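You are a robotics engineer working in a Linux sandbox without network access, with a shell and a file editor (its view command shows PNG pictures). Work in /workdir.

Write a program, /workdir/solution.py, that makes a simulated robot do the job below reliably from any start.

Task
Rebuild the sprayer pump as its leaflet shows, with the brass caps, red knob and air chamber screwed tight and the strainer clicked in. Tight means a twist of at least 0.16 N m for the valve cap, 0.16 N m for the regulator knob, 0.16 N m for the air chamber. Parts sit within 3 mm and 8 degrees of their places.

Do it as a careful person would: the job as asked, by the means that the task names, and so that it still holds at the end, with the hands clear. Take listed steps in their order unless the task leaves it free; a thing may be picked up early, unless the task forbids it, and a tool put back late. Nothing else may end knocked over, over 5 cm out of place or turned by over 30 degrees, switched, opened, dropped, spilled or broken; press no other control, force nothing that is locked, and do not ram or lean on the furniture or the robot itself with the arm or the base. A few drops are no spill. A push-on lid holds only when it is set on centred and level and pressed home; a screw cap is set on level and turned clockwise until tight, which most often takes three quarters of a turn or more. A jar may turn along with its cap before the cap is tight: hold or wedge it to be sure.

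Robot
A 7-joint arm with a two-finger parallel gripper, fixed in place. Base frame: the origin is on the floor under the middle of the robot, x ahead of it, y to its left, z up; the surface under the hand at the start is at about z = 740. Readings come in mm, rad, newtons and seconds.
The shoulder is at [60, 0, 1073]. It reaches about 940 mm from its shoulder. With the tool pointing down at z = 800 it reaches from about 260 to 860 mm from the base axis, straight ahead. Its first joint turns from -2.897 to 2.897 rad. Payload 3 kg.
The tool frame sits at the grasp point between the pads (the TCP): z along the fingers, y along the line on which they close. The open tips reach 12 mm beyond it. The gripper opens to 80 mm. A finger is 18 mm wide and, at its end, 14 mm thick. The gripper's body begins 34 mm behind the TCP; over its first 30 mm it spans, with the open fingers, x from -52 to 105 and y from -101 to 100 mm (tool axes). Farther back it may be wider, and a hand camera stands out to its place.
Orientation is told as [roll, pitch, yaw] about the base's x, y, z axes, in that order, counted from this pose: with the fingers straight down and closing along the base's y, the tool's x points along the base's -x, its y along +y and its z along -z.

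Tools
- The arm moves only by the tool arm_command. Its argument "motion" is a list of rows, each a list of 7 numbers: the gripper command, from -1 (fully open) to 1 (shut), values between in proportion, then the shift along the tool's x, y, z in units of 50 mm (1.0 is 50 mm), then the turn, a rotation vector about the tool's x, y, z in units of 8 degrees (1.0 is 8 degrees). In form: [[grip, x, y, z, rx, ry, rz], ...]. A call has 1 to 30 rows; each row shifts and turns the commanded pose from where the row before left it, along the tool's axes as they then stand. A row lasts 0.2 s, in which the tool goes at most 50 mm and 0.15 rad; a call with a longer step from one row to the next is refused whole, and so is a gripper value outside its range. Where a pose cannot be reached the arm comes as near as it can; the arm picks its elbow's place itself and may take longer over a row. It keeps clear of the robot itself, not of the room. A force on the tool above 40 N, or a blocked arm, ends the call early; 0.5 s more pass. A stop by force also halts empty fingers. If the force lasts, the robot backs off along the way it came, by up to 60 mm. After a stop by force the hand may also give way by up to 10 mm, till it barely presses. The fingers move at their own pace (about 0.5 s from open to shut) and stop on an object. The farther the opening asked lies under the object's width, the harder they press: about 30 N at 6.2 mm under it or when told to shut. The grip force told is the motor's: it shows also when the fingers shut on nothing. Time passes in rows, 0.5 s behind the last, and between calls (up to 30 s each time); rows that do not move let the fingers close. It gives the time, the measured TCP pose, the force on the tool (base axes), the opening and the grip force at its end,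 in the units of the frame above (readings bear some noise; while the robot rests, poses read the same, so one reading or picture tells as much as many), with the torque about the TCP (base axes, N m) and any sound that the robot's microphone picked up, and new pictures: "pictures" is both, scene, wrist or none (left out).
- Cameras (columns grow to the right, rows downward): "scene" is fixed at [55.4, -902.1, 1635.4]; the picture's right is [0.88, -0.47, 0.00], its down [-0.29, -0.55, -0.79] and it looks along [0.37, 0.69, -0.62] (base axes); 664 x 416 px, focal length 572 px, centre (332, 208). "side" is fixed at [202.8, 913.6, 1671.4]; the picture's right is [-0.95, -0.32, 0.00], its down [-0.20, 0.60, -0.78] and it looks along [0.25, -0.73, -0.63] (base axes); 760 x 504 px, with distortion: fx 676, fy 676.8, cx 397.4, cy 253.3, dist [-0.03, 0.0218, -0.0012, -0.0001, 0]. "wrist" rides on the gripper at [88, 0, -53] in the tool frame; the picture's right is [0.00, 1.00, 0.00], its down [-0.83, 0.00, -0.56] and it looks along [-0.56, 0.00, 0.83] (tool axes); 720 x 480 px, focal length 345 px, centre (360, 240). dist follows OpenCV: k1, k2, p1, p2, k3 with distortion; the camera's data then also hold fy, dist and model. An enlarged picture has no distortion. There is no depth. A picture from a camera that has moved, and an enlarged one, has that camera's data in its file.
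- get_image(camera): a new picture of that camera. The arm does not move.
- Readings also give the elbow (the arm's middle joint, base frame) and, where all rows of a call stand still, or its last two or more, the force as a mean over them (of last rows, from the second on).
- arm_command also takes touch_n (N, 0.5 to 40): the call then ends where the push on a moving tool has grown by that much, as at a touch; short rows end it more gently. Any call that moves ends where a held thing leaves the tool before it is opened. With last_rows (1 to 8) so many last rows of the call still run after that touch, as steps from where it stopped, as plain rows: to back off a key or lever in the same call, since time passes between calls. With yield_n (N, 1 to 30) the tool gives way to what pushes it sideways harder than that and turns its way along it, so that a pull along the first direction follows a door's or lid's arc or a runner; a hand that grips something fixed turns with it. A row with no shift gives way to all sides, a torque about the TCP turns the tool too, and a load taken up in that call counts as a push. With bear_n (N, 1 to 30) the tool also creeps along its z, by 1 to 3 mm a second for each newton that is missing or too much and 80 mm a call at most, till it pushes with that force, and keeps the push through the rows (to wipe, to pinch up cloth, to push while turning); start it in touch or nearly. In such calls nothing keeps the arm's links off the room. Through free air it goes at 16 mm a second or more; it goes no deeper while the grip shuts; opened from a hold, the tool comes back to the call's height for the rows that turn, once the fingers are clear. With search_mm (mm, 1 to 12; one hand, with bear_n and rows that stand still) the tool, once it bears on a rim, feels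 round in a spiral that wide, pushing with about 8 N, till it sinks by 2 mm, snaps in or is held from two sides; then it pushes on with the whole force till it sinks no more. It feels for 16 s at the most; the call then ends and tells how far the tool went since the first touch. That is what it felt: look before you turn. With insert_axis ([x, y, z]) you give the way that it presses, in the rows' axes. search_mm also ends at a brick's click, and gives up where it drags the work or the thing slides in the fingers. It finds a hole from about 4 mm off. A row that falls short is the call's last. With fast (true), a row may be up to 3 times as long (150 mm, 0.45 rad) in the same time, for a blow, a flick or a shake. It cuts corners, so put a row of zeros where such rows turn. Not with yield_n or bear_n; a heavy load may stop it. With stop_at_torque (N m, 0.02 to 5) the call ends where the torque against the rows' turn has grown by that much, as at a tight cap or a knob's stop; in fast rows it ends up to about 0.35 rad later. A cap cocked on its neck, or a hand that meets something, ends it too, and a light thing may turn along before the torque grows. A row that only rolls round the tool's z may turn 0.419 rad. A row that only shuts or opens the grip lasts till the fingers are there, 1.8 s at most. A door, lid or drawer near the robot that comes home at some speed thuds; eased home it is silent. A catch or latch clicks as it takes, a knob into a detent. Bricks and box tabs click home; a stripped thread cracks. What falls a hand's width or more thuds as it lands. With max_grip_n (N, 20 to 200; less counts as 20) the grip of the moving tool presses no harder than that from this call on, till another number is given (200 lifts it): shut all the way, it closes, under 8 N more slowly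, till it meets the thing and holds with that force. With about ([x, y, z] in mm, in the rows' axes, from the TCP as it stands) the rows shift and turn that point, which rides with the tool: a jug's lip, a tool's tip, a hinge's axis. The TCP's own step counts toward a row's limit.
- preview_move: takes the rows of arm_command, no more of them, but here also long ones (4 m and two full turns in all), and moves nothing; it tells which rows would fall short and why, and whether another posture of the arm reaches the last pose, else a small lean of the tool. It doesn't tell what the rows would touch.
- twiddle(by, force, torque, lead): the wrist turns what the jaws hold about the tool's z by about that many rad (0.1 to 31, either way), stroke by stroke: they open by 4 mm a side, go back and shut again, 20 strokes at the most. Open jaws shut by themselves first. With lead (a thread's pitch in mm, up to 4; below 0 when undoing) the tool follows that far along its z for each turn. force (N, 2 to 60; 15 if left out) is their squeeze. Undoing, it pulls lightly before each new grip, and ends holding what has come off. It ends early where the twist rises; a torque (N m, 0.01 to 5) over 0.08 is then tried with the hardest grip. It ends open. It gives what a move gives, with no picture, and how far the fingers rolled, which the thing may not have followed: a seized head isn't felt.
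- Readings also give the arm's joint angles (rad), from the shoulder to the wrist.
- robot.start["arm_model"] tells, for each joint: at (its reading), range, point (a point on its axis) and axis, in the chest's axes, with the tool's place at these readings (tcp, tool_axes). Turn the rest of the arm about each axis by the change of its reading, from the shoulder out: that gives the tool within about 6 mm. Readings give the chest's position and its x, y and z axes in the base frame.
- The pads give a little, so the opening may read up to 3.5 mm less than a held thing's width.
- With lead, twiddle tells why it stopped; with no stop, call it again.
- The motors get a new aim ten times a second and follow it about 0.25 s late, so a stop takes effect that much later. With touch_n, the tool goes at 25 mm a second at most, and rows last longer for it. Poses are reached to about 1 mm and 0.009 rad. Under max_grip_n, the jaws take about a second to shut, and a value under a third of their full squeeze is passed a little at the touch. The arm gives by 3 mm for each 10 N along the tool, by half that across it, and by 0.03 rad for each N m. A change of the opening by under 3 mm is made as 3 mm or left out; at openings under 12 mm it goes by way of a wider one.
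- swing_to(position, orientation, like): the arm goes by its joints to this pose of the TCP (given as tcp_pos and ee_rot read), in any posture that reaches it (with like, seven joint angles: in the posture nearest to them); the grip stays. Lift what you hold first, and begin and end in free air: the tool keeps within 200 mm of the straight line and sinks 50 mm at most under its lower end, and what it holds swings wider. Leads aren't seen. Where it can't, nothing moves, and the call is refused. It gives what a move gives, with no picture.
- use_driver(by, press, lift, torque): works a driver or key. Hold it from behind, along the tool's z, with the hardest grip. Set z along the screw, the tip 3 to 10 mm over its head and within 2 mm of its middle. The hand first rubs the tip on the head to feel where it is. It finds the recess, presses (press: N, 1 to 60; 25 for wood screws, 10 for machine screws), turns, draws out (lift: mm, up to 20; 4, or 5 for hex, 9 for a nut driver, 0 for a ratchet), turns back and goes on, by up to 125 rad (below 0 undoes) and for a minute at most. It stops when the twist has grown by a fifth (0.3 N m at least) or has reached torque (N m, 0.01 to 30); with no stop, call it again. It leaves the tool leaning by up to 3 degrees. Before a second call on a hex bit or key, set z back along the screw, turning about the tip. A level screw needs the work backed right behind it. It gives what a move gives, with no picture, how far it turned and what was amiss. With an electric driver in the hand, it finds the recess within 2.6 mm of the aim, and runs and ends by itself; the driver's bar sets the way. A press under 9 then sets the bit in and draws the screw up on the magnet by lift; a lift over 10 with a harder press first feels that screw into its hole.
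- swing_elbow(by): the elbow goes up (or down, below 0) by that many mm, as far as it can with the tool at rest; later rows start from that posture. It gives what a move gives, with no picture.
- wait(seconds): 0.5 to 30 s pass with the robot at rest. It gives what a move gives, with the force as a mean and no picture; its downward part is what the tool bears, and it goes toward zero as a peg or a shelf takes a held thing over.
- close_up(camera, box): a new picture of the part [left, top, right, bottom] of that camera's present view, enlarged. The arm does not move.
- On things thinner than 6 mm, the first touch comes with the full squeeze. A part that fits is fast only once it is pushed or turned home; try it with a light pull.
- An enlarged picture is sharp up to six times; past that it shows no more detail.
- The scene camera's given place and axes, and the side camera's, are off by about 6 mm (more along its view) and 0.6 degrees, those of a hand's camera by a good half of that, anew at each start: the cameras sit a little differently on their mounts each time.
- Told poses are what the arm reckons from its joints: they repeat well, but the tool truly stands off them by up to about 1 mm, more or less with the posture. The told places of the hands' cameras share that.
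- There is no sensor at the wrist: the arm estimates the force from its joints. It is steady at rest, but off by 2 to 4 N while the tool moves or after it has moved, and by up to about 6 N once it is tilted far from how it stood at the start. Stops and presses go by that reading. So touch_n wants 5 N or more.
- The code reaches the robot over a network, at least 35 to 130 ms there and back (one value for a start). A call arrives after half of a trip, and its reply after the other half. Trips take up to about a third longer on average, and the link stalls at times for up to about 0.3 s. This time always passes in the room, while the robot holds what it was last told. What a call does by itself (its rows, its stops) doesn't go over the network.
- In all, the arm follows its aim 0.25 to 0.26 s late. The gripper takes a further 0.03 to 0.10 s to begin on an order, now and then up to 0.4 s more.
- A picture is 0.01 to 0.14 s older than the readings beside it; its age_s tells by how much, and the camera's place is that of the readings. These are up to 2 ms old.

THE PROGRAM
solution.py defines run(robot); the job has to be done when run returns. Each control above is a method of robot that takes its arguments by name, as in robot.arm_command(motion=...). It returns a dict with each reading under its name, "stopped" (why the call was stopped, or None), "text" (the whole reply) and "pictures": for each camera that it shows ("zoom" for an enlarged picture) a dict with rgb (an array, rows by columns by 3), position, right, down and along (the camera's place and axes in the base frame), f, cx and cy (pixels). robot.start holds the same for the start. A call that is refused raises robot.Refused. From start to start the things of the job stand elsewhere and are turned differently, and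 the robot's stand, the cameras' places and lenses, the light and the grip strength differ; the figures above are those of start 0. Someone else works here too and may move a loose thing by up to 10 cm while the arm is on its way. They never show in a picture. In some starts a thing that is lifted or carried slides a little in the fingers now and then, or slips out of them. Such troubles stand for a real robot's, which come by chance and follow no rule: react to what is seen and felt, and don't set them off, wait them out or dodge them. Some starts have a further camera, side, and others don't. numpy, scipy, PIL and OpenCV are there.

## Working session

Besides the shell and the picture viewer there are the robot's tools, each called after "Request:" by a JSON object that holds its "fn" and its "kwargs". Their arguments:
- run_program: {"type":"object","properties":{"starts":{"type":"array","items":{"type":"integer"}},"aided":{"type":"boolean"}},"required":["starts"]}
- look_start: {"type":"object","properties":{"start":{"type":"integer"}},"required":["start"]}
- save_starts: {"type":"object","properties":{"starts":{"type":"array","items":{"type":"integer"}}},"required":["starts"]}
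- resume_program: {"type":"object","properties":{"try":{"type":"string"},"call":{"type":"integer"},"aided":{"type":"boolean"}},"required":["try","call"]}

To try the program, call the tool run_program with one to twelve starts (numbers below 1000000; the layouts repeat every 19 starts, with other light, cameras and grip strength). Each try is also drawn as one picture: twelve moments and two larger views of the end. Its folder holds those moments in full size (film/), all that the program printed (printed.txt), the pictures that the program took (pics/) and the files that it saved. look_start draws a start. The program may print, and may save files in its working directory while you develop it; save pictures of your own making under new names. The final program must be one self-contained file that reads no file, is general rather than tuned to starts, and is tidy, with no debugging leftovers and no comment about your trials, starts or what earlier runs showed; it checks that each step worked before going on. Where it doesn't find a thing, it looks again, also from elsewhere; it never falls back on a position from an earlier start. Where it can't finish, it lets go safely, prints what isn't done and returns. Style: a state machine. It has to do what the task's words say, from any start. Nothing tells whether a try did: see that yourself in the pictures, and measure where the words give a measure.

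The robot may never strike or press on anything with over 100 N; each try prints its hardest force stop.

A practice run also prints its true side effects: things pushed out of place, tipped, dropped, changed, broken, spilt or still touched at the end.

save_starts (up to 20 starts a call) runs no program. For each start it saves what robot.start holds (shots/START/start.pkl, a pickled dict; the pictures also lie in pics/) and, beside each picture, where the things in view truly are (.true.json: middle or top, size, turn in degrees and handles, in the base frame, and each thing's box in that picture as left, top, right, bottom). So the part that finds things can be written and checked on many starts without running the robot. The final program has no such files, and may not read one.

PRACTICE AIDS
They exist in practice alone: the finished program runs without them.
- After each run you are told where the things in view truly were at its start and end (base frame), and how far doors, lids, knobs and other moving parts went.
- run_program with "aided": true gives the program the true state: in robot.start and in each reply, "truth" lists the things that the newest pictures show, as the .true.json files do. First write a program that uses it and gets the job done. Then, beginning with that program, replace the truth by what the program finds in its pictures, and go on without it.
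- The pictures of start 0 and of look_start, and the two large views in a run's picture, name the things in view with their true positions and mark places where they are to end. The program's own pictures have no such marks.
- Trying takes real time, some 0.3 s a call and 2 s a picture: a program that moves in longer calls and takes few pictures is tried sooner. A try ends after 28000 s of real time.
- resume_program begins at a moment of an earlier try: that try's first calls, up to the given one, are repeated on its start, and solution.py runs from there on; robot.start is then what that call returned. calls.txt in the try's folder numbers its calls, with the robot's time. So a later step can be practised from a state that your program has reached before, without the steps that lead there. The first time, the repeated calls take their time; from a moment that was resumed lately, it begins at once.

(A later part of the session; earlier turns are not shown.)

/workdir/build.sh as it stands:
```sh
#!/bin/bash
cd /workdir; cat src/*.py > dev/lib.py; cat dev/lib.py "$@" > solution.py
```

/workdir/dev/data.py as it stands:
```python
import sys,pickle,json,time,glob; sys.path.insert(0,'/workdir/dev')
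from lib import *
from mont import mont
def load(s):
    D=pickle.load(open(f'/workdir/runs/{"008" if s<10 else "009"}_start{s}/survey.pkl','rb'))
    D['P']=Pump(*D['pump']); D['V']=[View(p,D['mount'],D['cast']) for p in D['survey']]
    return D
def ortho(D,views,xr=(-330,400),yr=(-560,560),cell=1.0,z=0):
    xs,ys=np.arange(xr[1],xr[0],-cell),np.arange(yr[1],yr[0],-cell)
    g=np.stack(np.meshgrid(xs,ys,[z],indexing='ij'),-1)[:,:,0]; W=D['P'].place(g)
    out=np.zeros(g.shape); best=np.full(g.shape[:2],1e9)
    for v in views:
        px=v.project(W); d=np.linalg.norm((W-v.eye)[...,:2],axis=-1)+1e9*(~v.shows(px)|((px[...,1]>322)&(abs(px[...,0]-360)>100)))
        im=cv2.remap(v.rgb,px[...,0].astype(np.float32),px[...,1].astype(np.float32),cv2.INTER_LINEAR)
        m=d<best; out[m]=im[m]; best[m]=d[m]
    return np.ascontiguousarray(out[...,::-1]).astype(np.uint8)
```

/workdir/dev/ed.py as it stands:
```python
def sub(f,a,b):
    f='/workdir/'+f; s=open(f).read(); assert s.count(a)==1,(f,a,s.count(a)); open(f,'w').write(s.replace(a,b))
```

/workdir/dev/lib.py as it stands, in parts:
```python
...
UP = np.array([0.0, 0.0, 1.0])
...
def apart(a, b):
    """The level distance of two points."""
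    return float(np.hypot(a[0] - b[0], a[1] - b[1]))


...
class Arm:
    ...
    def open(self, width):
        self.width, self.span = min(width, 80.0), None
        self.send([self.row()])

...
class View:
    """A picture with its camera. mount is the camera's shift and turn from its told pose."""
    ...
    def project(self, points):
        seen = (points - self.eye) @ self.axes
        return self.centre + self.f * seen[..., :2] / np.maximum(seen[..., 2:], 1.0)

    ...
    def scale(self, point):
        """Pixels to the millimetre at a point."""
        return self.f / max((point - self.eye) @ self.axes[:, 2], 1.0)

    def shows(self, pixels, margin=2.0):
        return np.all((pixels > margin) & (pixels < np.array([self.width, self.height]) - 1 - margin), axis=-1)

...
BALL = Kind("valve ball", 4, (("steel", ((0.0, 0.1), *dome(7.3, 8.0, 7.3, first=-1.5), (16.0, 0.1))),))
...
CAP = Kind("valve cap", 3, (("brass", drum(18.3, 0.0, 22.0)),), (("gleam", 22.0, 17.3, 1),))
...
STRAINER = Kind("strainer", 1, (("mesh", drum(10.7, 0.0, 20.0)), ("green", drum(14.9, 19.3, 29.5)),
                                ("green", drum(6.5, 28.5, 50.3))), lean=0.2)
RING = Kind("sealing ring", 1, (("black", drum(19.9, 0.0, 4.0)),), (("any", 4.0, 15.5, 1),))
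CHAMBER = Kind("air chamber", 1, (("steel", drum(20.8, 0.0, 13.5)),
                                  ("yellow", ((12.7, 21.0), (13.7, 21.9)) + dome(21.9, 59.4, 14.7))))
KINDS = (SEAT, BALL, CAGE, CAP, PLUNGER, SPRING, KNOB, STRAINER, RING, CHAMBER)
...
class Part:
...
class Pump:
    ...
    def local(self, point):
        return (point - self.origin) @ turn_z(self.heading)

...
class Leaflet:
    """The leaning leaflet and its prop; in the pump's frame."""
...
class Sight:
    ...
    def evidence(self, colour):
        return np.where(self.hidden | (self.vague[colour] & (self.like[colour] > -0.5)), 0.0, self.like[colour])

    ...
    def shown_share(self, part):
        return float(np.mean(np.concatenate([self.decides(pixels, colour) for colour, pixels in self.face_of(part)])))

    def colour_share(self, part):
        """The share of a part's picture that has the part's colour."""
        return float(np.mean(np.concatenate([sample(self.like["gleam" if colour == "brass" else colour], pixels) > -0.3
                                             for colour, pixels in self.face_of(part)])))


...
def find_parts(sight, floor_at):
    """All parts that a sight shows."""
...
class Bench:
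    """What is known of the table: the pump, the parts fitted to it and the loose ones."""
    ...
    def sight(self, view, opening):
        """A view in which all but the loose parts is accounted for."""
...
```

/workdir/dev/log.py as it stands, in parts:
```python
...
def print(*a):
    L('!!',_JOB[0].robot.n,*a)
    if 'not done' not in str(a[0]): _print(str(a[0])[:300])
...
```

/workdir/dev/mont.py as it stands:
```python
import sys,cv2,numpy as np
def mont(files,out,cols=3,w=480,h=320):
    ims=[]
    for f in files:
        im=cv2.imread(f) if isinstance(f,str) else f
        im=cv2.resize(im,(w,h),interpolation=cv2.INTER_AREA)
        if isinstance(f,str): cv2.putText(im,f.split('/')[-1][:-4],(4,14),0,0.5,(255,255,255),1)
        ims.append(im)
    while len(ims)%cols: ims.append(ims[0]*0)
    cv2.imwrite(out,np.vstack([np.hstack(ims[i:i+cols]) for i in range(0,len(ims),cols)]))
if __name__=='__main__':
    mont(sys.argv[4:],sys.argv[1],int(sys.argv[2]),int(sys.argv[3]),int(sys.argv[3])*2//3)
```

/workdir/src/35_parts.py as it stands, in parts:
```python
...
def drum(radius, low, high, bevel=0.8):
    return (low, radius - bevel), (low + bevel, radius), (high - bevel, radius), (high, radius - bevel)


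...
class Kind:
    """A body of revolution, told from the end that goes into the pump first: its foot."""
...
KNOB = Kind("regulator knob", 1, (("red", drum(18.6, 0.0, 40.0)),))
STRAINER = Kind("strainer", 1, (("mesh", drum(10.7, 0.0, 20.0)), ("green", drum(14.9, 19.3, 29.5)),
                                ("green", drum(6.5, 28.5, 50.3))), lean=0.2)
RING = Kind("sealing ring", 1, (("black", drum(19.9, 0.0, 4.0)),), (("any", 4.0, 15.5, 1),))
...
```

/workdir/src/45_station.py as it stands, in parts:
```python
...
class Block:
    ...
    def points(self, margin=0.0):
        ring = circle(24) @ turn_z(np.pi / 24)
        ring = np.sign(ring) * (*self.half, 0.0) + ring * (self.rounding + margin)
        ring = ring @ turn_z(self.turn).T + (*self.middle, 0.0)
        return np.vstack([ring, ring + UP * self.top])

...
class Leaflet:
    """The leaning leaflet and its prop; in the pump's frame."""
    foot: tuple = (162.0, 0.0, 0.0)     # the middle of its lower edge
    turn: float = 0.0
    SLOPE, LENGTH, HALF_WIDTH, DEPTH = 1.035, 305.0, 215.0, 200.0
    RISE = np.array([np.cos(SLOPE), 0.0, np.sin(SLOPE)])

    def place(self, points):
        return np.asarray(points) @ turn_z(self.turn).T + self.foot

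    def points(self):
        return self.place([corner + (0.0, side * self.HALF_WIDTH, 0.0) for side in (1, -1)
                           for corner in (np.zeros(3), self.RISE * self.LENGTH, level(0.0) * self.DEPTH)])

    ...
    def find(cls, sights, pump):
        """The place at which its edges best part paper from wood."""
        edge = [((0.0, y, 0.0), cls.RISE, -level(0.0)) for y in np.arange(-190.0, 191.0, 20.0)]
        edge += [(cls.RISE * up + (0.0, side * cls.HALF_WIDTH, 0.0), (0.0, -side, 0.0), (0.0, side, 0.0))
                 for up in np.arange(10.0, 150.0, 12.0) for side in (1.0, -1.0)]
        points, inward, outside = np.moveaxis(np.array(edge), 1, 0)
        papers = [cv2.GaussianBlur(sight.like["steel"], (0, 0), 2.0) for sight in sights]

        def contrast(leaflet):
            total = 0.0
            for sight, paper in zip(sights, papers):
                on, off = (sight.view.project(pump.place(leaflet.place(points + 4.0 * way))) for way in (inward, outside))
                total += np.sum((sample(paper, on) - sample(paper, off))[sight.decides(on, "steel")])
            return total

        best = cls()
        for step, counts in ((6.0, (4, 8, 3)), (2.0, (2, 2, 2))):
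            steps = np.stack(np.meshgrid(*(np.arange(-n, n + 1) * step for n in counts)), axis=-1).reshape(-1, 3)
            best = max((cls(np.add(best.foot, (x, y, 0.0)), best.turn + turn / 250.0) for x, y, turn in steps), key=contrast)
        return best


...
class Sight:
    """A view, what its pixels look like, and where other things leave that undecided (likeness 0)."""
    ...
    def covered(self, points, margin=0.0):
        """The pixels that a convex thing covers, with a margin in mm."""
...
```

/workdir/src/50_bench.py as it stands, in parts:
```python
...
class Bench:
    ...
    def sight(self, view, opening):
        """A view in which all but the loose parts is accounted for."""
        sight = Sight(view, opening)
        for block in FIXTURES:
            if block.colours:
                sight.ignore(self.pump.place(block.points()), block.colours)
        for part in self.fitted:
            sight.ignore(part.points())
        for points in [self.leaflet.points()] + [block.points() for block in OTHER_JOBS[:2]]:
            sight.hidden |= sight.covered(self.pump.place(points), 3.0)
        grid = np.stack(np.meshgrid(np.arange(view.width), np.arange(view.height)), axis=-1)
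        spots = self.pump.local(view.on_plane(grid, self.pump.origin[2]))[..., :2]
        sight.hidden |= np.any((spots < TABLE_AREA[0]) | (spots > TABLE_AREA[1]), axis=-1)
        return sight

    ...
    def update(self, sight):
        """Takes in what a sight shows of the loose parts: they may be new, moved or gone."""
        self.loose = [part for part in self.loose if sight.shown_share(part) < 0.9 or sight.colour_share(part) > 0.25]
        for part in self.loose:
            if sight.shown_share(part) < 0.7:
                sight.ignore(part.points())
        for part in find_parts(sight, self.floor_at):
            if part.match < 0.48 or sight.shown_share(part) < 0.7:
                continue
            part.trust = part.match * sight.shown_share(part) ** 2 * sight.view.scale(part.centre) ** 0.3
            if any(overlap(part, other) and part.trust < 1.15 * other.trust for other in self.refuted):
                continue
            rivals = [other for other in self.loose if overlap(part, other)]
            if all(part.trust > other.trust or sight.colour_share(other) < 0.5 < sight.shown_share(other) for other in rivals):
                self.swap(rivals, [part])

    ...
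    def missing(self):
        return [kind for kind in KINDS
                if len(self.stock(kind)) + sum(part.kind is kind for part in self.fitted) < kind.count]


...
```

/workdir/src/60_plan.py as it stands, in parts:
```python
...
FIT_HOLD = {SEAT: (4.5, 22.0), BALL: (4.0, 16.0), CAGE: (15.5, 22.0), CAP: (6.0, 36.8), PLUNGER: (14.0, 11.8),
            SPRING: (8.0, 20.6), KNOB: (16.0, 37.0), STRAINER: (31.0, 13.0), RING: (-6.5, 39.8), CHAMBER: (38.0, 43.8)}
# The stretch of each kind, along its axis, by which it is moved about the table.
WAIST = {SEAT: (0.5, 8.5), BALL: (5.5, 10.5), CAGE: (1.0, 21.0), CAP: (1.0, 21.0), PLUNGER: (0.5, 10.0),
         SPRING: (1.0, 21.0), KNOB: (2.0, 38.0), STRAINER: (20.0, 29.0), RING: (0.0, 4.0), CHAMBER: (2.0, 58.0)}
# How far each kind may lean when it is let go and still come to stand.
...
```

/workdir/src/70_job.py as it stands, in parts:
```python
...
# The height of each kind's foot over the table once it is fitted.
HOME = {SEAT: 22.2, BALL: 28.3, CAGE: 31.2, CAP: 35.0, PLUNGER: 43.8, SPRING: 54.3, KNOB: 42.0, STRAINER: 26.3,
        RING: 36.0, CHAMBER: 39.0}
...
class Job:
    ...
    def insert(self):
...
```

View /tmp/m.png

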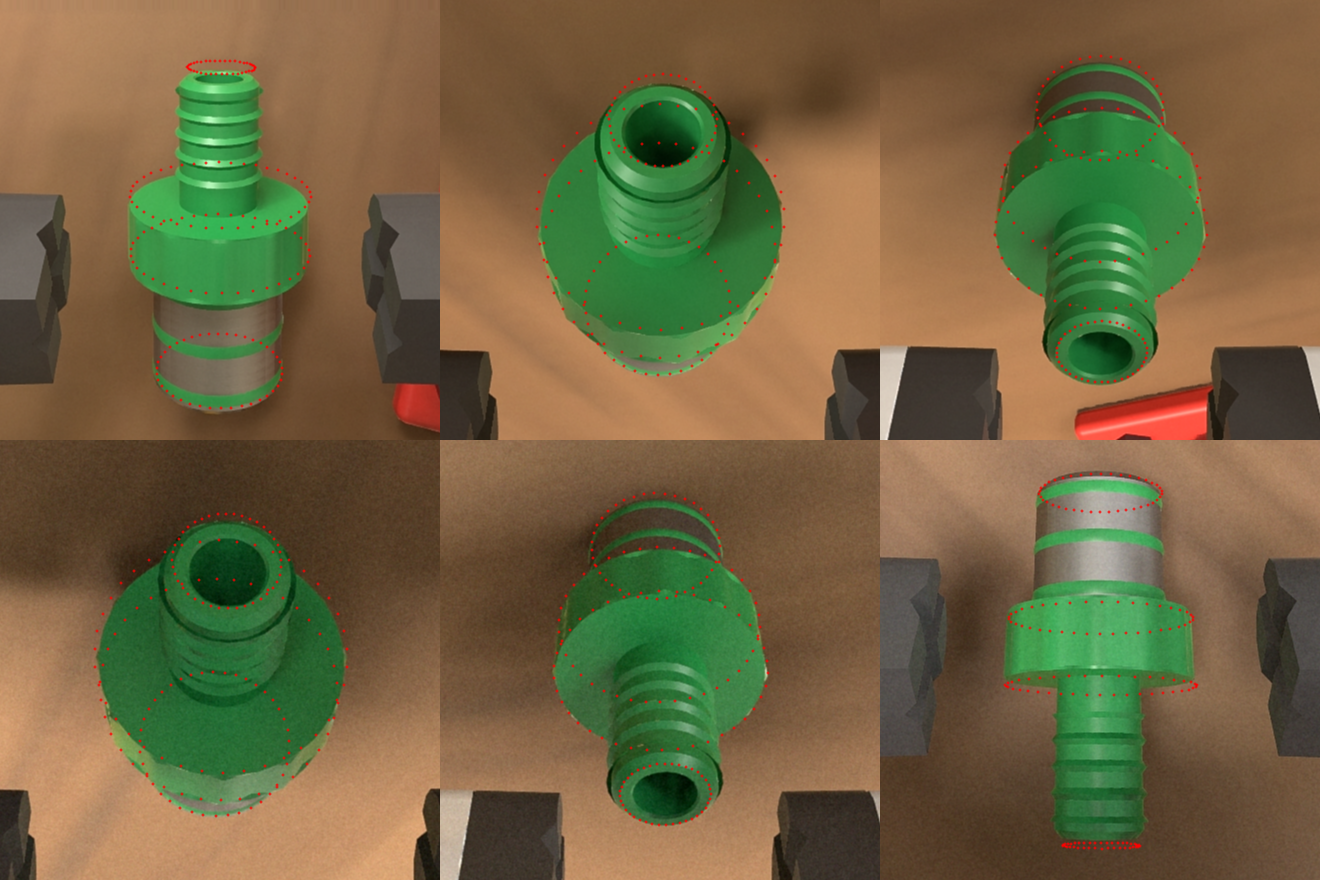

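```bash
cd /workdir && python3 - <<'E'
import sys; sys.path.insert(0,'dev')
from ed import sub
sub('src/35_parts.py','''STRAINER = Kind("strainer", 1, (("mesh", drum(10.7, 0.0, 20.0)), ("green", drum(14.9, 19.3, 29.5)),
                                ("green", drum(6.5, 28.5, 50.3))), lean=0.2)''','''STRAINER = Kind("strainer", 1, (("mesh", ((0.0, 1.0),) + drum(10.7, 1.6, 22.0)), ("green", drum(14.9, 21.2, 31.4)),
                                ("green", drum(6.5, 30.0, 52.3, bevel=1.4))), lean=0.2)''')
sub('src/60_plan.py','STRAINER: (31.0, 13.0)','STRAINER: (33.5, 13.0)')
sub('src/60_plan.py','STRAINER: (20.0, 29.0)','STRAINER: (22.0, 31.0)')
sub('src/70_job.py','STRAINER: 26.3','STRAINER: 26.1')
E
grep -n "!!\|END" runs/017_start6/log.txt | cut -c1-150; grep -n "ball" runs/017_start6/log.txt | cut -c1-150 | head; ls runs/017_start6/pics | head -30 | tr '\n' ' '; cat dev/t7.py
```

```text
32:!! 289 choose: no valve ball is in sight
33:!! 330 choose: no valve ball is in sight
34:!! 371 choose: no valve ball is in sight
35:!! 373 not done: the valve ball at the regulator port
36:!! 373 not done: the valve cage at the valve 1 port
37:!! 373 not done: the valve cage at the valve 2 port
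38:!! 373 not done: the valve cage at the valve 3 port
39:!! 373 not done: the valve cap at the valve 1 port
40:!! 373 not done: the valve cap at the valve 2 port
41:!! 373 not done: the valve cap at the valve 3 port
42:!! 373 not done: the regulator plunger at the regulator port
43:!! 373 not done: the regulator spring at the regulator port
44:!! 373 not done: the regulator knob at the regulator port
45:!! 373 not done: the strainer at the inlet port
46:!! 373 not done: the sealing ring at the chamber port
47:!! 373 not done: the air chamber at the chamber port
48:END 13
18:264s #186 ball pre FIT at[527.0,303.0,748.0] m0.76 y0.1 p0.0 fit[1.7,0.0] 0.66 sh1.00 co0.80 truth[-0.3,-0.2,0.0]
19:276s #196 ball over o14.6 fit[-0.2,-0.3] 0.50 sh0.38 co0.72 truth([0.3,1.4,-0.1],1)
20:281s #200 ball in high 0.5 z799.5 o14.6 F[-1.0,0.0,5.0]
21:287s #206 ball check [1. 1.] truth([-0.4,0.9,-0.3],25)
22:296s #212 ball pre FIT at[607.0,329.0,748.0] m0.80 y-0.1 p0.0 fit[1.3,-0.3] 0.62 sh1.00 co0.89 truth[-0.1,-0.1,0.0]
23:310s #223 ball over o14.6 fit[0.0,0.0] 0.00 sh0.00 co0.69 truth([-0.4,1.2,0.6],4)
24:319s #231 ball in high 0.3 z799.3 o14.6 F[-2.0,0.0,5.0]
25:325s #237 ball check [1. 1.] truth([-0.2,0.9,-0.3],65)
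26:339s #244 ball pre SHIFT at[800.0,-13.0,748.0] m0.83 y3.2 p0.6 fit[-0.7,-0.2] 0.66 sh1.00 co1.00 truth[-0.1,1.2,0.0]
27:355s #256 ball down o14.6 fit[-0.3,-0.5] 0.62 sh0.98 co0.95 truth([-1.1,-0.5,-0.7],1)
000_scene.json 000_scene.png 000_side.json 000_side.png 000_wrist.json 000_wrist.png 006_zoom.json 006_zoom.png 009_zoom.json 009_zoom.png 012_zoom.json 012_zoom.png 016_zoom.json 016_zoom.png 020_wrist.json 020_wrist.png 022_wrist.json 022_wrist.png 025_wrist.json 025_wrist.png 028_wrist.json 028_wrist.png 031_wrist.json 031_wrist.png 033_wrist.json 033_wrist.png 037_wrist.json 037_wrist.png 039_wrist.json 039_wrist.png from data import *
import sys
def truth(s):
    return load(s)['truth']
for s in map(int,sys.argv[1:]) if len(sys.argv)>1 else range(19):
    D=load(s); B=Bench(D['P']); t0=time.time(); B.leaflet=Leaflet.find([Sight(v,80) for v in D['V'][1:4]],D['P']); A=[]; ims=[]
    for k,v in enumerate(D['V']):
        S=B.sight(v,80); F=find_parts(S,B.floor_at); im=np.ascontiguousarray(v.rgb[...,::-1]).astype(np.uint8); im[S.hidden]//=2
        for p in F:
            q=p; A+=[(q,0,k)]*(q.match>.45)
            for pts,_,_ in q.outline(v):
                for x in v.project(pts): cv2.circle(im,tuple(np.round(x).astype(int)),0,(255,0,255))
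            cv2.putText(im,f'{q.kind.name.split()[-1][:4]}{q.match:.2f}{"" if q.upright else "L"}',tuple(np.round(v.project(q.centre)+[12,0]).astype(int)),0,.4,(0,255,255))
        ims.append(im)
    mont(ims,f'/workdir/pics/det{s}.png',2,720,480)
    T={}
    for f in glob.glob(f'/workdir/shots/{s}/**/*.true.json',recursive=True):
        for t in json.load(open(f))['things']: T[(t['name'],tuple(t['centre']))]=t
    G=[]
    for q,ag,k in sorted(A,key=lambda e:-e[0].match):
        for g in G:
            if apart(g[0][0].centre,q.centre)<12: g.append((q,ag,k)); break
        else: G.append([(q,ag,k)])
    cnt={k.name.split()[-1]:sum(g[0][0].kind is k for g in G)-k.count for k in KINDS}
    errs=[min([apart(g[0][0].centre,c) for g in G if g[0][0].kind.name==n]+[99]) for n,c in T]
    conf=[' '.join(e[0].kind.name.split()[-1][:4]+('' if e[0].upright else 'L')+str(int(e[0].match*100)) for e in g) for g in G if len({(e[0].kind,e[0].upright) for e in g})>1 or g[0][0].match<.65 or (g[0][0].lying and g[0][0].kind not in (CHAMBER,STRAINER))]
    print(s,f'{time.time()-t0:.1f}s',{k:v for k,v in cnt.items() if v},np.round(B.leaflet.foot[:2]),round(B.leaflet.turn,3),'err',np.round(sorted(errs)[-3:],1),conf)
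```

```bash
cd /workdir && ./build.sh dev/log.py && cat > /tmp/s5.py <<'E'
import sys,pickle,glob,json,numpy as np,cv2; sys.path.insert(0,'/workdir/dev')
from lib import *
from mont import mont
d='runs/017_start6'; D=pickle.load(open(d+'/rec.pkl','rb')); B=Bench(Pump(*D['pump'])); B.leaflet=Leaflet(*D['leaflet']); r=D['rec'][0]
tgt=np.array([820,38,748.]); print(B.pump.local(tgt),B.leaflet)
ims=[]
for f in sorted(glob.glob(d+'/pics/*_wrist.png'))[1:24]:
    j=json.load(open(f[:-3]+'json')); 
    pic=dict(rgb=cv2.imread(f)[...,::-1],position=np.array(j['position']),right=j['right'],down=j['down'],along=j['along'],f=j['f'],cx=j['cx'],cy=j['cy'])
    v=View(pic,r['mount'],r['cast']); u=v.project(tgt)
    if not v.shows(u,10): continue
    S=B.sight(v,80.); p=Part(BALL,tgt,UP); F=[q for q in find_parts(S,B.floor_at) if apart(q.centre,tgt)<15]
    print(f[-13:],u.round(),round(v.scale(tgt),2),'sh',round(S.shown_share(p),2),'co',round(S.colour_share(p),2),[(q.kind.name,round(q.match,2)) for q in F])
    im=cv2.getRectSubPix(cv2.imread(f),(60,60),tuple(map(float,u))); ev=cv2.getRectSubPix(S.evidence('steel').astype(np.float32),(60,60),tuple(map(float,u)))
    ims+=[cv2.resize(im,(200,200),interpolation=cv2.INTER_NEAREST),cv2.resize(np.dstack([(ev*127+128).astype(np.uint8)]*3),(200,200),interpolation=cv2.INTER_NEAREST)]
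mont(ims[:18],'/tmp/m.png',6,200,200)
E
python3 /tmp/s5.py
```

```text
[155.65859509  49.42899103   8.00231126] Leaflet(foot=array([164.,  -2.,   0.]), turn=np.float64(0.008))
020_wrist.png [123. 190.] 0.95 sh 0.46 co 0.96 [('valve ball', 0.53)]
022_wrist.png [388. 189.] 0.95 sh 0.52 co 1.0 [('valve ball', 0.61)]
025_wrist.png [666. 189.] 0.96 sh 0.46 co 0.92 []
028_wrist.png [609. 445.] 0.78 sh 0.0 co 1.0 []
031_wrist.png [383. 444.] 0.77 sh 0.26 co 0.99 []
033_wrist.png [166. 444.] 0.77 sh 0.0 co 1.0 []
042_wrist.png [225.  67.] 1.42 sh 0.44 co 0.97 [('valve ball', 0.56)]
047_wrist.png [ 15. 359.] 1.25 sh 0.28 co 0.75 []
049_wrist.png [240. 359.] 1.25 sh 0.37 co 0.96 []
173_wrist.png [476. 366.] 1.6 sh 0.36 co 1.0 [('sealing ring', 0.51)]
```

View /tmp/m.png

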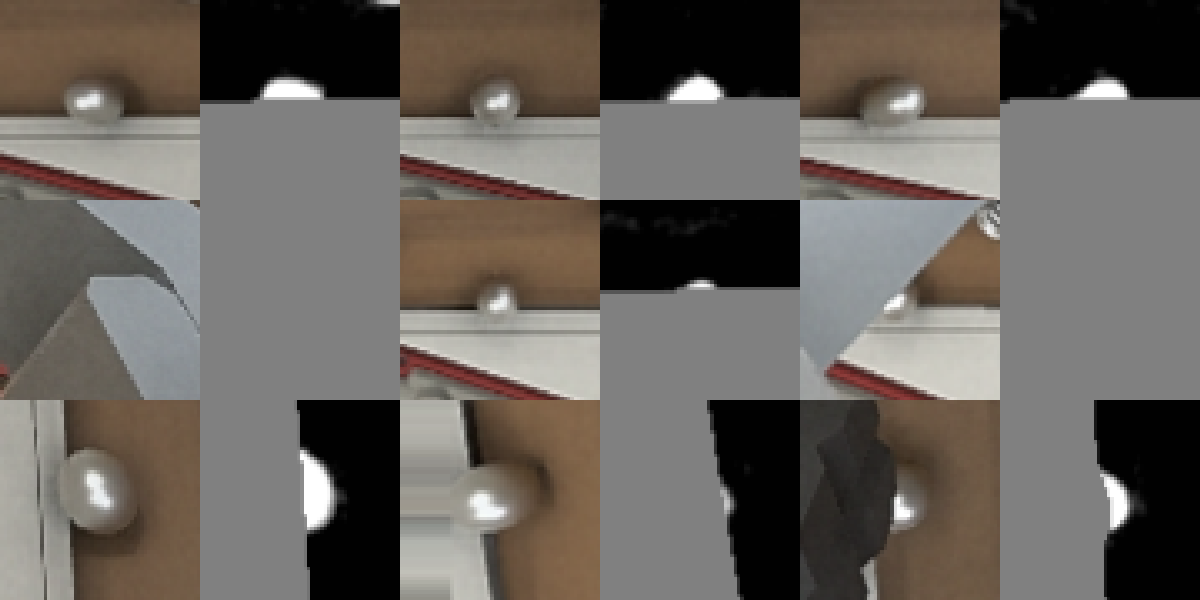

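```bash
cd /workdir && cat dev/data.py dev/t10.py && python3 - <<'E'
import sys; sys.path.insert(0,'dev')
from ed import sub
sub('src/45_station.py','''        papers = [cv2.GaussianBlur(sight.like["steel"], (0, 0), 2.0) for sight in sights]

        def contrast(leaflet):
            total = 0.0
            for sight, paper in zip(sights, papers):
                on, off = (sight.view.project(pump.place(leaflet.place(points + 4.0 * way))) for way in (inward, outside))
''','''        papers = [cv2.GaussianBlur(sight.like["steel"], (0, 0), 1.5) for sight in sights]

        def contrast(leaflet):
            total = 0.0
            for sight, paper in zip(sights, papers):
                on, off = (sight.view.project(pump.place(leaflet.place(points + gap * way))) for way in (inward, outside))
''')
sub('src/45_station.py','''        for step, counts in ((6.0, (4, 8, 3)), (2.0, (2, 2, 2))):''','''        for step, counts, gap in ((6.0, (4, 8, 3), 4.0), (2.0, (2, 2, 2), 4.0), (0.7, (3, 1, 3), 1.5)):''')
sub('src/50_bench.py','''sight.covered(self.pump.place(points), 3.0)''','''sight.covered(self.pump.place(points), 1.5)''')
sub('src/50_bench.py','''if part.match < 0.48 or sight.shown_share(part) < 0.7:''','''if part.match < 0.48 or sight.shown_share(part) < 0.4:''')
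E
./build.sh dev/log.py; cat > dev/t12.py <<'E'
from data import *
import sys
for s in map(int,sys.argv[1:]) if len(sys.argv)>1 else range(19):
    D=load(s); B=Bench(D['P']); B.leaflet=Leaflet.find([Sight(v,80) for v in D['V'][1:4]],D['P'])
    for v in D['V'][1:]: B.update(B.sight(v,80))
    T={}
    for f in glob.glob(f'/workdir/shots/{s}/**/*.true.json',recursive=True):
        for t in json.load(open(f))['things']: T[(t['name'],tuple(t['centre']))]=t
    stock=[p for k in KINDS for p in B.stock(k)]
    errs=[min([apart(p.centre,c) for p in stock if p.kind.name==n]+[99]) for n,c in T]
    print(s,np.round(B.leaflet.foot[:2],1),round(B.leaflet.turn,3),'miss',[k.name for k in B.missing()],'err',np.round(sorted(errs)[-2:],1),'extra',[(p.kind.name,B.pump.local(p.centre)[:2].round().tolist(),round(p.trust,2)) for p in B.loose if p not in stock],'low',round(min(p.trust for p in stock),2),[p.kind.name for p in stock if p.lying and p.kind not in(STRAINER,CHAMBER)])
E
cd dev && time python3 t12.py
```

```text
import sys,pickle,json,time,glob; sys.path.insert(0,'/workdir/dev')
from lib import *
from mont import mont
def load(s):
    D=pickle.load(open(f'/workdir/runs/{"008" if s<10 else "009"}_start{s}/survey.pkl','rb'))
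    D['P']=Pump(*D['pump']); D['V']=[View(p,D['mount'],D['cast']) for p in D['survey']]
    return D
def ortho(D,views,xr=(-330,400),yr=(-560,560),cell=1.0,z=0):
    xs,ys=np.arange(xr[1],xr[0],-cell),np.arange(yr[1],yr[0],-cell)
    g=np.stack(np.meshgrid(xs,ys,[z],indexing='ij'),-1)[:,:,0]; W=D['P'].place(g)
    out=np.zeros(g.shape); best=np.full(g.shape[:2],1e9)
    for v in views:
        px=v.project(W); d=np.linalg.norm((W-v.eye)[...,:2],axis=-1)+1e9*(~v.shows(px)|((px[...,1]>322)&(abs(px[...,0]-360)>100)))
        im=cv2.remap(v.rgb,px[...,0].astype(np.float32),px[...,1].astype(np.float32),cv2.INTER_LINEAR)
        m=d<best; out[m]=im[m]; best[m]=d[m]
    return np.ascontiguousarray(out[...,::-1]).astype(np.uint8)
from data import *
import sys
for s in map(int,sys.argv[1:]):
    D=load(s); B=Bench(D['P']); B.leaflet=Leaflet.find([Sight(v,80) for v in D['V'][1:4]],D['P'])
    for v in D['V']: B.update(B.sight(v,80))
    K=Kinematics(pickle.load(open(f'/workdir/shots/{s}/start.pkl','rb'))); PL=Planner(K,B); out=[]; t0=time.time(); extra=len(B.loose)-20; miss=[k.name for k in B.missing()]
    for kind in KINDS:
        for p in B.stock(kind):
            g=PL.grasp(p); n=kind.name.split()[-1]
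            if g is None: out.append(f'{n}:NONE@{B.pump.local(p.centre).round()[:2]}r{apart(p.centre,(60,0)):.0f}')
            elif g.purpose is not Purpose.FIT:
                B.loose.remove(p); held=in_hand(p,g.pose[:3],tool_axes(*g.pose[3:]))
                try: q=PL.put_down(held,g.purpose,raised(g.pose,20)); r=f'{q[3]-bearing(q):.1f}/{q[4]:.2f}/h{q[2]-740:.0f}'
                except Trouble: r='NOROOM'
                (g.purpose is Purpose.STAND and r!='NOROOM') or out.append(f'{n}:{g.purpose.name[:2]} r{apart(p.centre,(60,0)):.0f} {g.pose[3]-bearing(p.centre):.1f}/{g.pose[4]:.1f}>{r}')
            
            if p in B.loose: B.loose.remove(p)
    print(s,f'{time.time()-t0:.0f}s',extra,miss,' | '.join(out),flush=True)
0 [161.3  -4.7] -0.018 miss [] err [1.5 1.5] extra [] low 0.62 []
1 [164.    0.7] 0.003 miss [] err [3.5 4. ] extra [('valve ball', [89.0, -245.0], np.float64(0.12))] low 0.14 []
2 [160.7 -14.7] -0.002 miss ['air chamber'] err [2.1 2.5] extra [] low 0.24 []
3 [164.   -0.7] 0.006 miss [] err [2.1 2.3] extra [] low 0.4 []
4 [164.    0.7] -0.003 miss [] err [1.9 2.2] extra [] low 0.72 []
5 [164.7  -0.7] -0.003 miss [] err [1.9 1.9] extra [] low 0.74 []
6 [164.   -0.7] 0.005 miss [] err [3.  3.4] extra [] low 0.11 []
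7 [164.   -0.7] -0.002 miss [] err [2.3 2.5] extra [] low 0.77 []
8 [164.   -0.7] -0.002 miss [] err [2.8 3. ] extra [] low 0.37 []
9 [142.7 -31.3] -0.006 miss [] err [1.4 2. ] extra [('valve cage', [150.0, -296.0], np.float64(0.54))] low 0.33 []
10 [150.   18.7] 0.045 miss ['valve cap'] err [ 2.7 99. ] extra [('valve ball', [126.0, -109.0], np.float64(0.49)), ('valve cage', [133.0, 137.0], np.float64(0.1)), ('valve cage', [-172.0, -119.0], np.float64(0.48))] low 0.1 []
11 [164.7   1.3] -0.005 miss [] err [1.6 1.9] extra [] low 0.76 []
12 [164.   -0.7] 0.0 miss [] err [1.  1.4] extra [] low 0.23 []
13 [163.3 -27.3] -0.024 miss [] err [3.6 3.6] extra [] low 0.68 []
14 [157.3   0.7] 0.008 miss [] err [3. 3.] extra [] low 0.13 []
15 [164.   -0.7] 0.0 miss [] err [2.5 2.5] extra [] low 0.25 []
16 [164.   -1.3] 0.0 miss [] err [1.7 1.7] extra [] low 0.24 []
17 [163.3  -0.7] 0.0 miss ['sealing ring', 'air chamber'] err [ 1.7 99. ] extra [] low 0.67 ['valve cage', 'valve cage']
18 [156.7  15.3] 0.03 miss [] err [2.5 2.6] extra [] low 0.41 []
real	0m48.346s
user	0m47.010s
sys	0m1.422s
```

```bash
cd /workdir/dev && python3 t7.py 2 10 17 | cut -c1-400; python3 - <<'E'
import cv2,numpy as np
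a=[cv2.imread(f'/workdir/pics/det{s}.png') for s in (2,10,17)]; print(a[0].shape)
cv2.imwrite('/tmp/m.png',np.vstack([x[480:960] if i!=9 else x for i,x in enumerate(a)]))
E
```

```text
2 3.7s {} [161. -15.] -0.002 err [2.2 2.5 3.9] []
10 3.6s {'ball': 3, 'cage': 3, 'spring': 1} [150.  19.] 0.045 err [1.5 1.7 2.7] ['seat95 seat94 seat92 seat91 seatL73 seatL56', 'cap92 cageL48', 'cage79 cage68 ball59', 'straL63 straL59', 'spriL62', 'ball59 ball53', 'cageL52 ball49', 'ball47', 'cageL47', 'ball47', 'cageL46']
17 3.4s {} [163.  -1.] 0.0 err [1.4 1.4 1.5] ['spri94 spri83 spri80 ball53', 'cage82 cageL80 cage62 cage59', 'cageL77 cage74']
(1440, 1440, 3)
```

View /tmp/m.png

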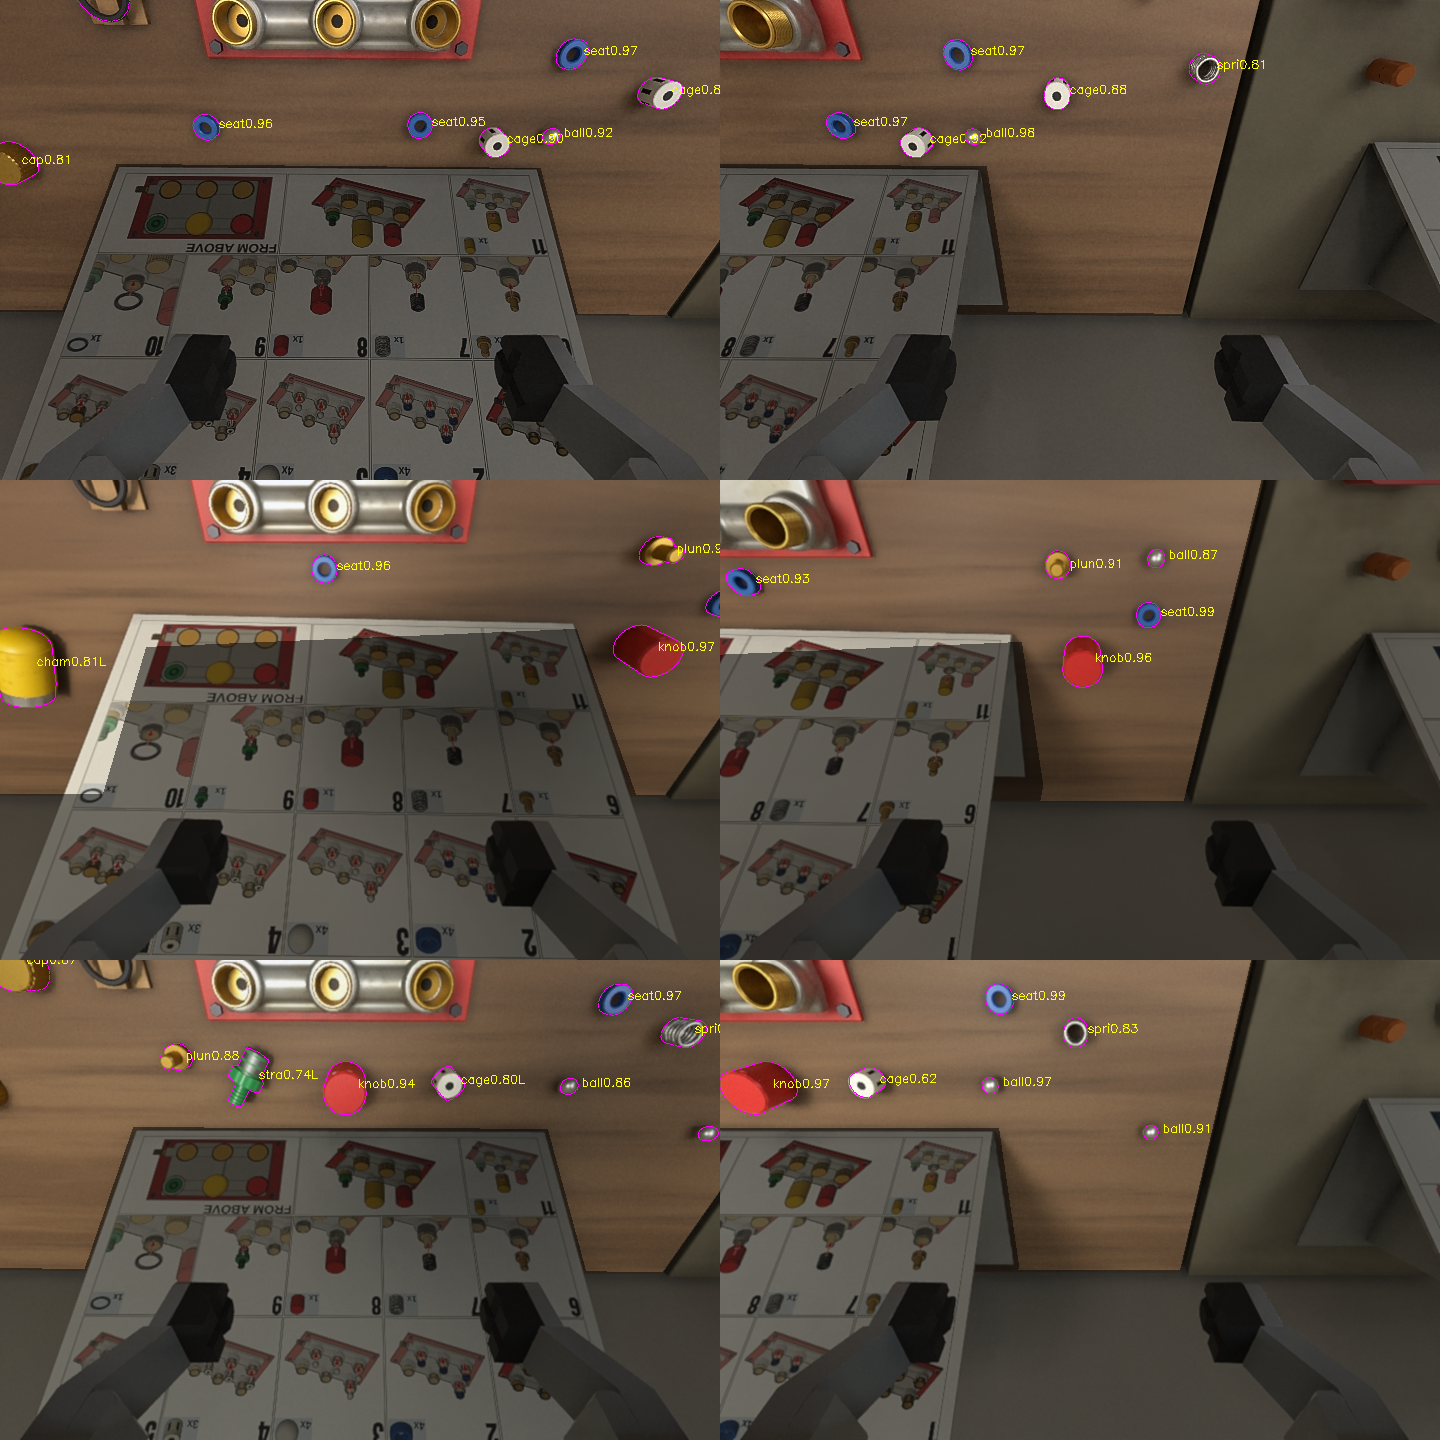

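```bash
cd /workdir/dev && cat > /tmp/s6.py <<'E'
import sys; sys.path.insert(0,'/workdir/dev')
from data import *
ims=[]
for s in (10,9,18):
    D=load(s); 
    for v in D['V'][1:4]:
        S=Sight(v,80); ims.append(np.dstack([(S.like['steel']*127+128).astype(np.uint8)]*3))
mont(ims,'/tmp/m.png',3,420,280)
E
python3 /tmp/s6.py; cd ..; python3 -c "
import pickle;print(pickle.load(open('runs/017_start10/rec.pkl','rb'))['leaflet'])"
```

```text
(array([134.,  20.,   0.]), np.float64(-0.055999999999999994))
```

View /tmp/m.png

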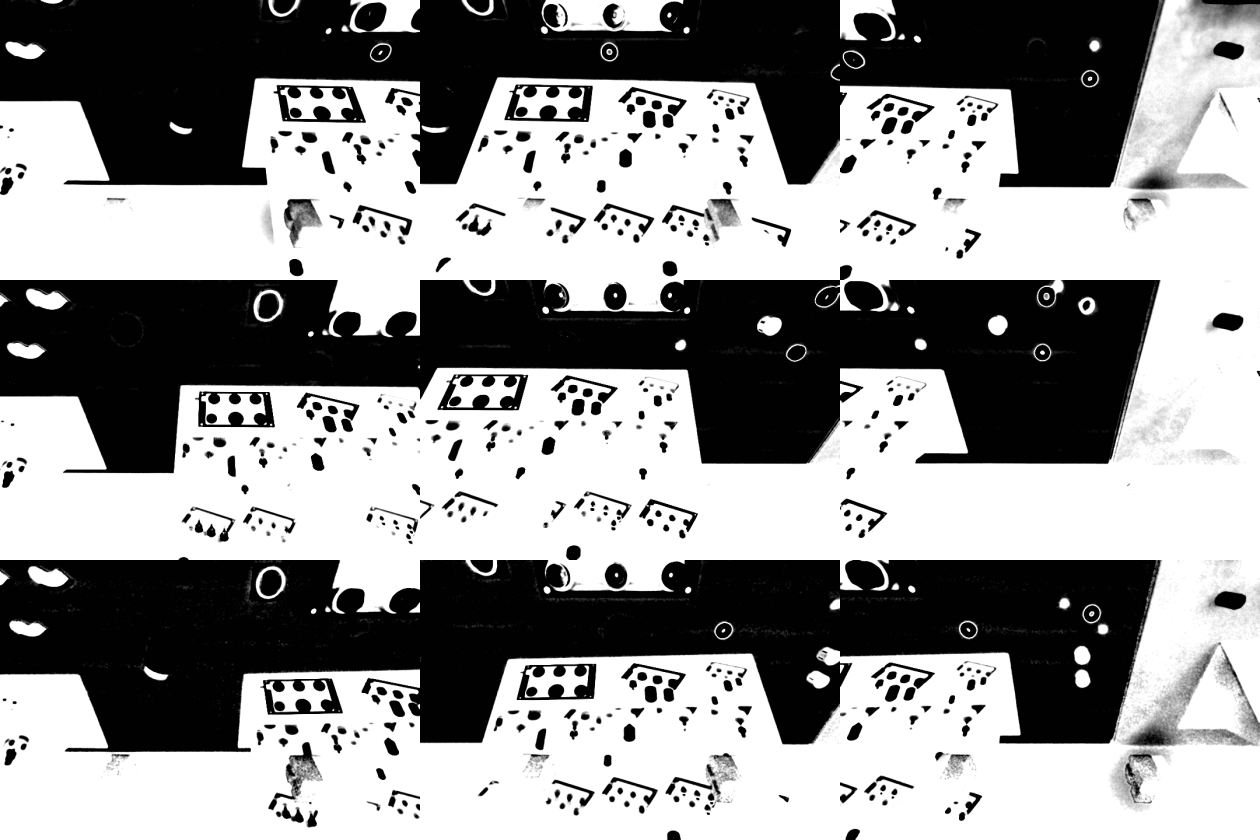

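```bash
cd /workdir && python3 - <<'E'
import sys; sys.path.insert(0,'dev')
from ed import sub
sub('src/45_station.py','(6.0, (4, 8, 3), 4.0)','(6.0, (7, 10, 4), 4.0)')
sub('src/45_station.py','foot: tuple = (162.0, 0.0, 0.0)','foot: tuple = (152.0, 0.0, 0.0)')
E
./build.sh dev/log.py; cd dev; time python3 t12.py | cut -c1-220
```

```text
0 [161.3  -4.7] -0.018 miss [] err [1.5 1.5] extra [] low 0.62 []
1 [164.    0.7] 0.003 miss [] err [3.5 4. ] extra [('valve ball', [89.0, -245.0], np.float64(0.12))] low 0.14 []
2 [160.7 -14.7] -0.002 miss ['air chamber'] err [2.1 2.5] extra [] low 0.24 []
3 [164.   -0.7] 0.006 miss [] err [2.1 2.3] extra [] low 0.4 []
4 [164.    0.7] -0.003 miss [] err [1.9 2.2] extra [] low 0.72 []
5 [164.7  -0.7] -0.003 miss [] err [1.9 1.9] extra [] low 0.74 []
6 [164.   -0.7] 0.005 miss [] err [3.  3.4] extra [] low 0.11 []
7 [164.   -0.7] -0.002 miss [] err [2.3 2.5] extra [] low 0.77 []
8 [164.   -0.7] -0.002 miss [] err [2.8 3. ] extra [] low 0.37 []
9 [142.7 -49.3] -0.008 miss [] err [1.4 2. ] extra [('valve cage', [149.0, -293.0], np.float64(0.61)), ('valve cage', [251.0, -310.0], np.float64(0.46)), ('valve cage', [228.0, -359.0], np.float64(0.38))] low 0.33 []
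10 [126.7  15.3] -0.016 miss ['valve cap'] err [ 2.7 99. ] extra [('valve cage', [-172.0, -119.0], np.float64(0.48))] low 0.1 []
11 [164.7   1.3] -0.005 miss [] err [1.6 1.9] extra [] low 0.76 []
12 [164.   -0.7] 0.0 miss [] err [1.  1.4] extra [] low 0.23 []
13 [163.3 -27.3] -0.024 miss [] err [3.6 3.6] extra [] low 0.68 []
14 [157.3   0.7] 0.008 miss [] err [3. 3.] extra [] low 0.13 []
15 [164.   -0.7] 0.0 miss [] err [2.5 2.5] extra [] low 0.25 []
16 [164.   -1.3] 0.0 miss [] err [1.7 1.7] extra [] low 0.24 []
17 [163.3  -0.7] 0.0 miss ['sealing ring', 'air chamber'] err [ 1.7 99. ] extra [] low 0.67 ['valve cage', 'valve cage']
18 [156.7  15.3] 0.03 miss [] err [2.5 2.6] extra [] low 0.41 []
real	1m4.901s
user	1m2.912s
sys	0m1.677s
```

```bash
cd /workdir && python3 - <<'E'
import sys; sys.path.insert(0,'dev')
from ed import sub
sub('src/45_station.py','''        for step, counts, gap in ((6.0, (7, 10, 4), 4.0), (2.0, (2, 2, 2), 4.0), (0.7, (3, 1, 3), 1.5)):''','''        for step, counts, gap in ((6.0, (10, 0, 6), 5.0), (5.0, (0, 40, 0), 4.0), (2.0, (3, 2, 3), 4.0), (0.7, (3, 1, 3), 1.5)):''')
E
./build.sh dev/log.py; cd dev; cat > /tmp/s6.py <<'E'
import sys; sys.path.insert(0,'/workdir/dev')
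from data import *
ims=[]
for s in range(19):
    D=load(s); Lf=Leaflet.find([Sight(v,80) for v in D['V'][1:4]],D['P']); v=D['V'][2]; print(s,np.round(Lf.foot[:2],1),round(Lf.turn,3),end='; ')
    im=np.ascontiguousarray(v.rgb[...,::-1]).astype(np.uint8); P=v.project(D['P'].place(Lf.points()))[[1,0,3,4]]
    cv2.polylines(im,[np.round(P).astype(np.int32)],False,(255,0,255),2); ims.append(im[60:300])
mont(ims,'/tmp/m.png',4,360,120)
E
python3 /tmp/s6.py
```

```text
0 [161.3  -4.3] -0.019; 1 [164.    0.7] 0.003; 2 [160.7 -15. ] -0.003; 3 [164.   -0.7] 0.006; 4 [164.    0.7] -0.003; 5 [164.7  -0.7] -0.003; 6 [164.   -0.7] 0.005; 7 [164.   -0.7] -0.002; 8 [164.   -0.7] -0.002; 9 [142.  -93.7] -0.008; 10 [126.7  15. ] -0.016; 11 [164.7   1.3] -0.005; 12 [164.   -0.7] 0.0; 13 [163.3 -27.7] -0.021; 14 [157.3   0.7] 0.008; 15 [164.   -0.7] 0.0; 16 [164.   -1.3] 0.0; 17 [163.3  -0.7] 0.0; 18 [156.7  16.3] 0.024; 
```

View /tmp/m.png

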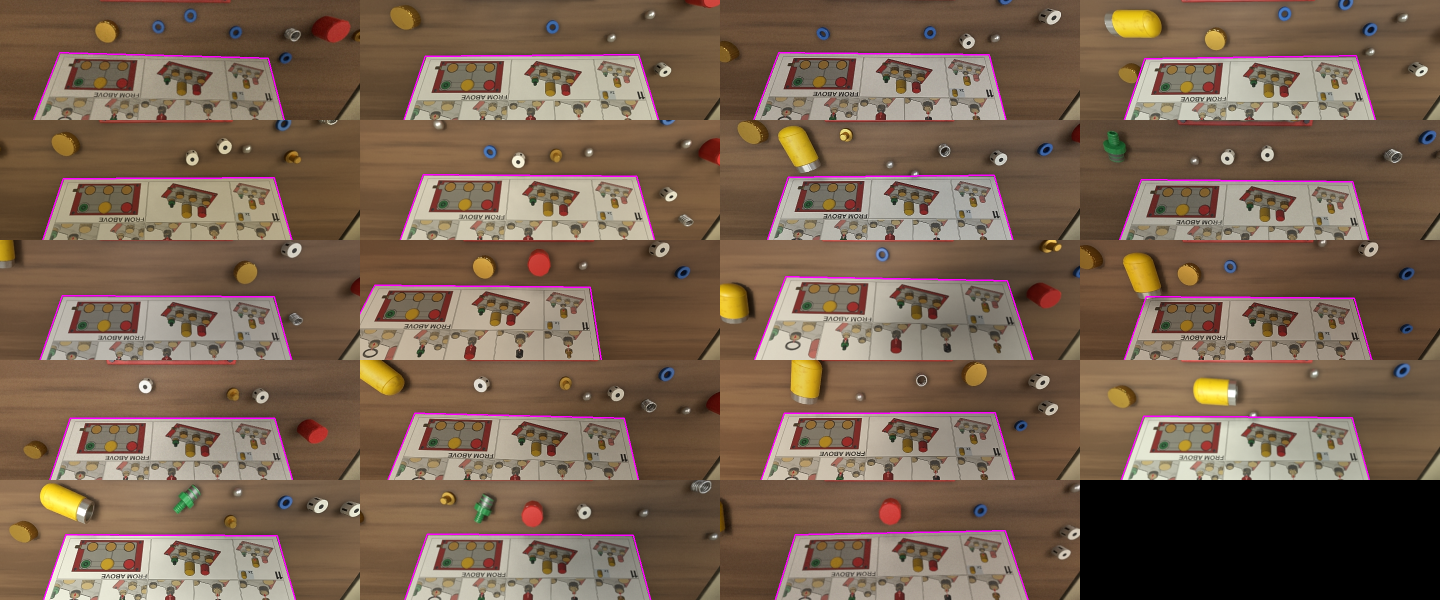

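```bash
cd /workdir/dev && cat > /tmp/s7.py <<'E'
import sys; sys.path.insert(0,'/workdir/dev')
from data import *
ims=[]
for s,kind in ((10,CAP),(17,RING),(17,CHAMBER),(2,CHAMBER)):
    D=load(s); B=Bench(D['P']); B.leaflet=Leaflet.find([Sight(v,80) for v in D['V'][1:4]],D['P'])
    F=[p for p in find_parts(B.sight(D['V'][0],80),B.floor_at) if p.kind is kind]
    if kind is CAP: F=sorted(F,key=lambda p:apart(B.pump.local(p.centre),(-172,-119)))
    p=F[0]; print(s,kind.name,B.pump.local(p.centre).round(),len(D['V'])); n=0
    for k,v in enumerate(D['V']):
        u=v.project(p.centre)
        if v.shows(u,-10) and n<4:
            S=B.sight(v,80); G=[q for q in find_parts(S,B.floor_at) if apart(q.centre,p.centre)<30]; print('  ',k,u.round(),round(S.shown_share(p),2),[(q.kind.name,round(q.match,2),round(S.shown_share(q),2)) for q in G])
            im=np.ascontiguousarray(v.rgb[...,::-1]).astype(np.uint8); im[S.hidden]//=2; ims.append(cv2.resize(cv2.getRectSubPix(im,(120,120),tuple(map(float,u))),(240,240))); n+=1
    ims+=[ims[0]*0]*(4-n)
mont(ims,'/tmp/m.png',8,180,180)
E
python3 /tmp/s7.py
```

```text
10 valve cap [-169. -111.   11.] 6
   0 [510. 172.] 1.0 [('valve cap', 0.93, 1.0)]
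   5 [235. 170.] 1.0 [('valve cage', 0.49, 1.0)]
17 sealing ring [  16. -174.   17.] 6
   0 [440. 327.] 1.0 [('sealing ring', 0.76, 1.0)]
   1 [486.  -3.] 0.42 [('regulator spring', 0.3, 0.67)]
   2 [105.  -4.] 0.42 []
   5 [195. 328.] 0.12 []
17 air chamber [-174. -382.   22.] 6
   0 [250. 163.] 1.0 [('air chamber', 0.82, 1.0)]
2 air chamber [-162. -420.   22.] 6
   0 [216. 176.] 1.0 [('air chamber', 0.86, 1.0)]
```

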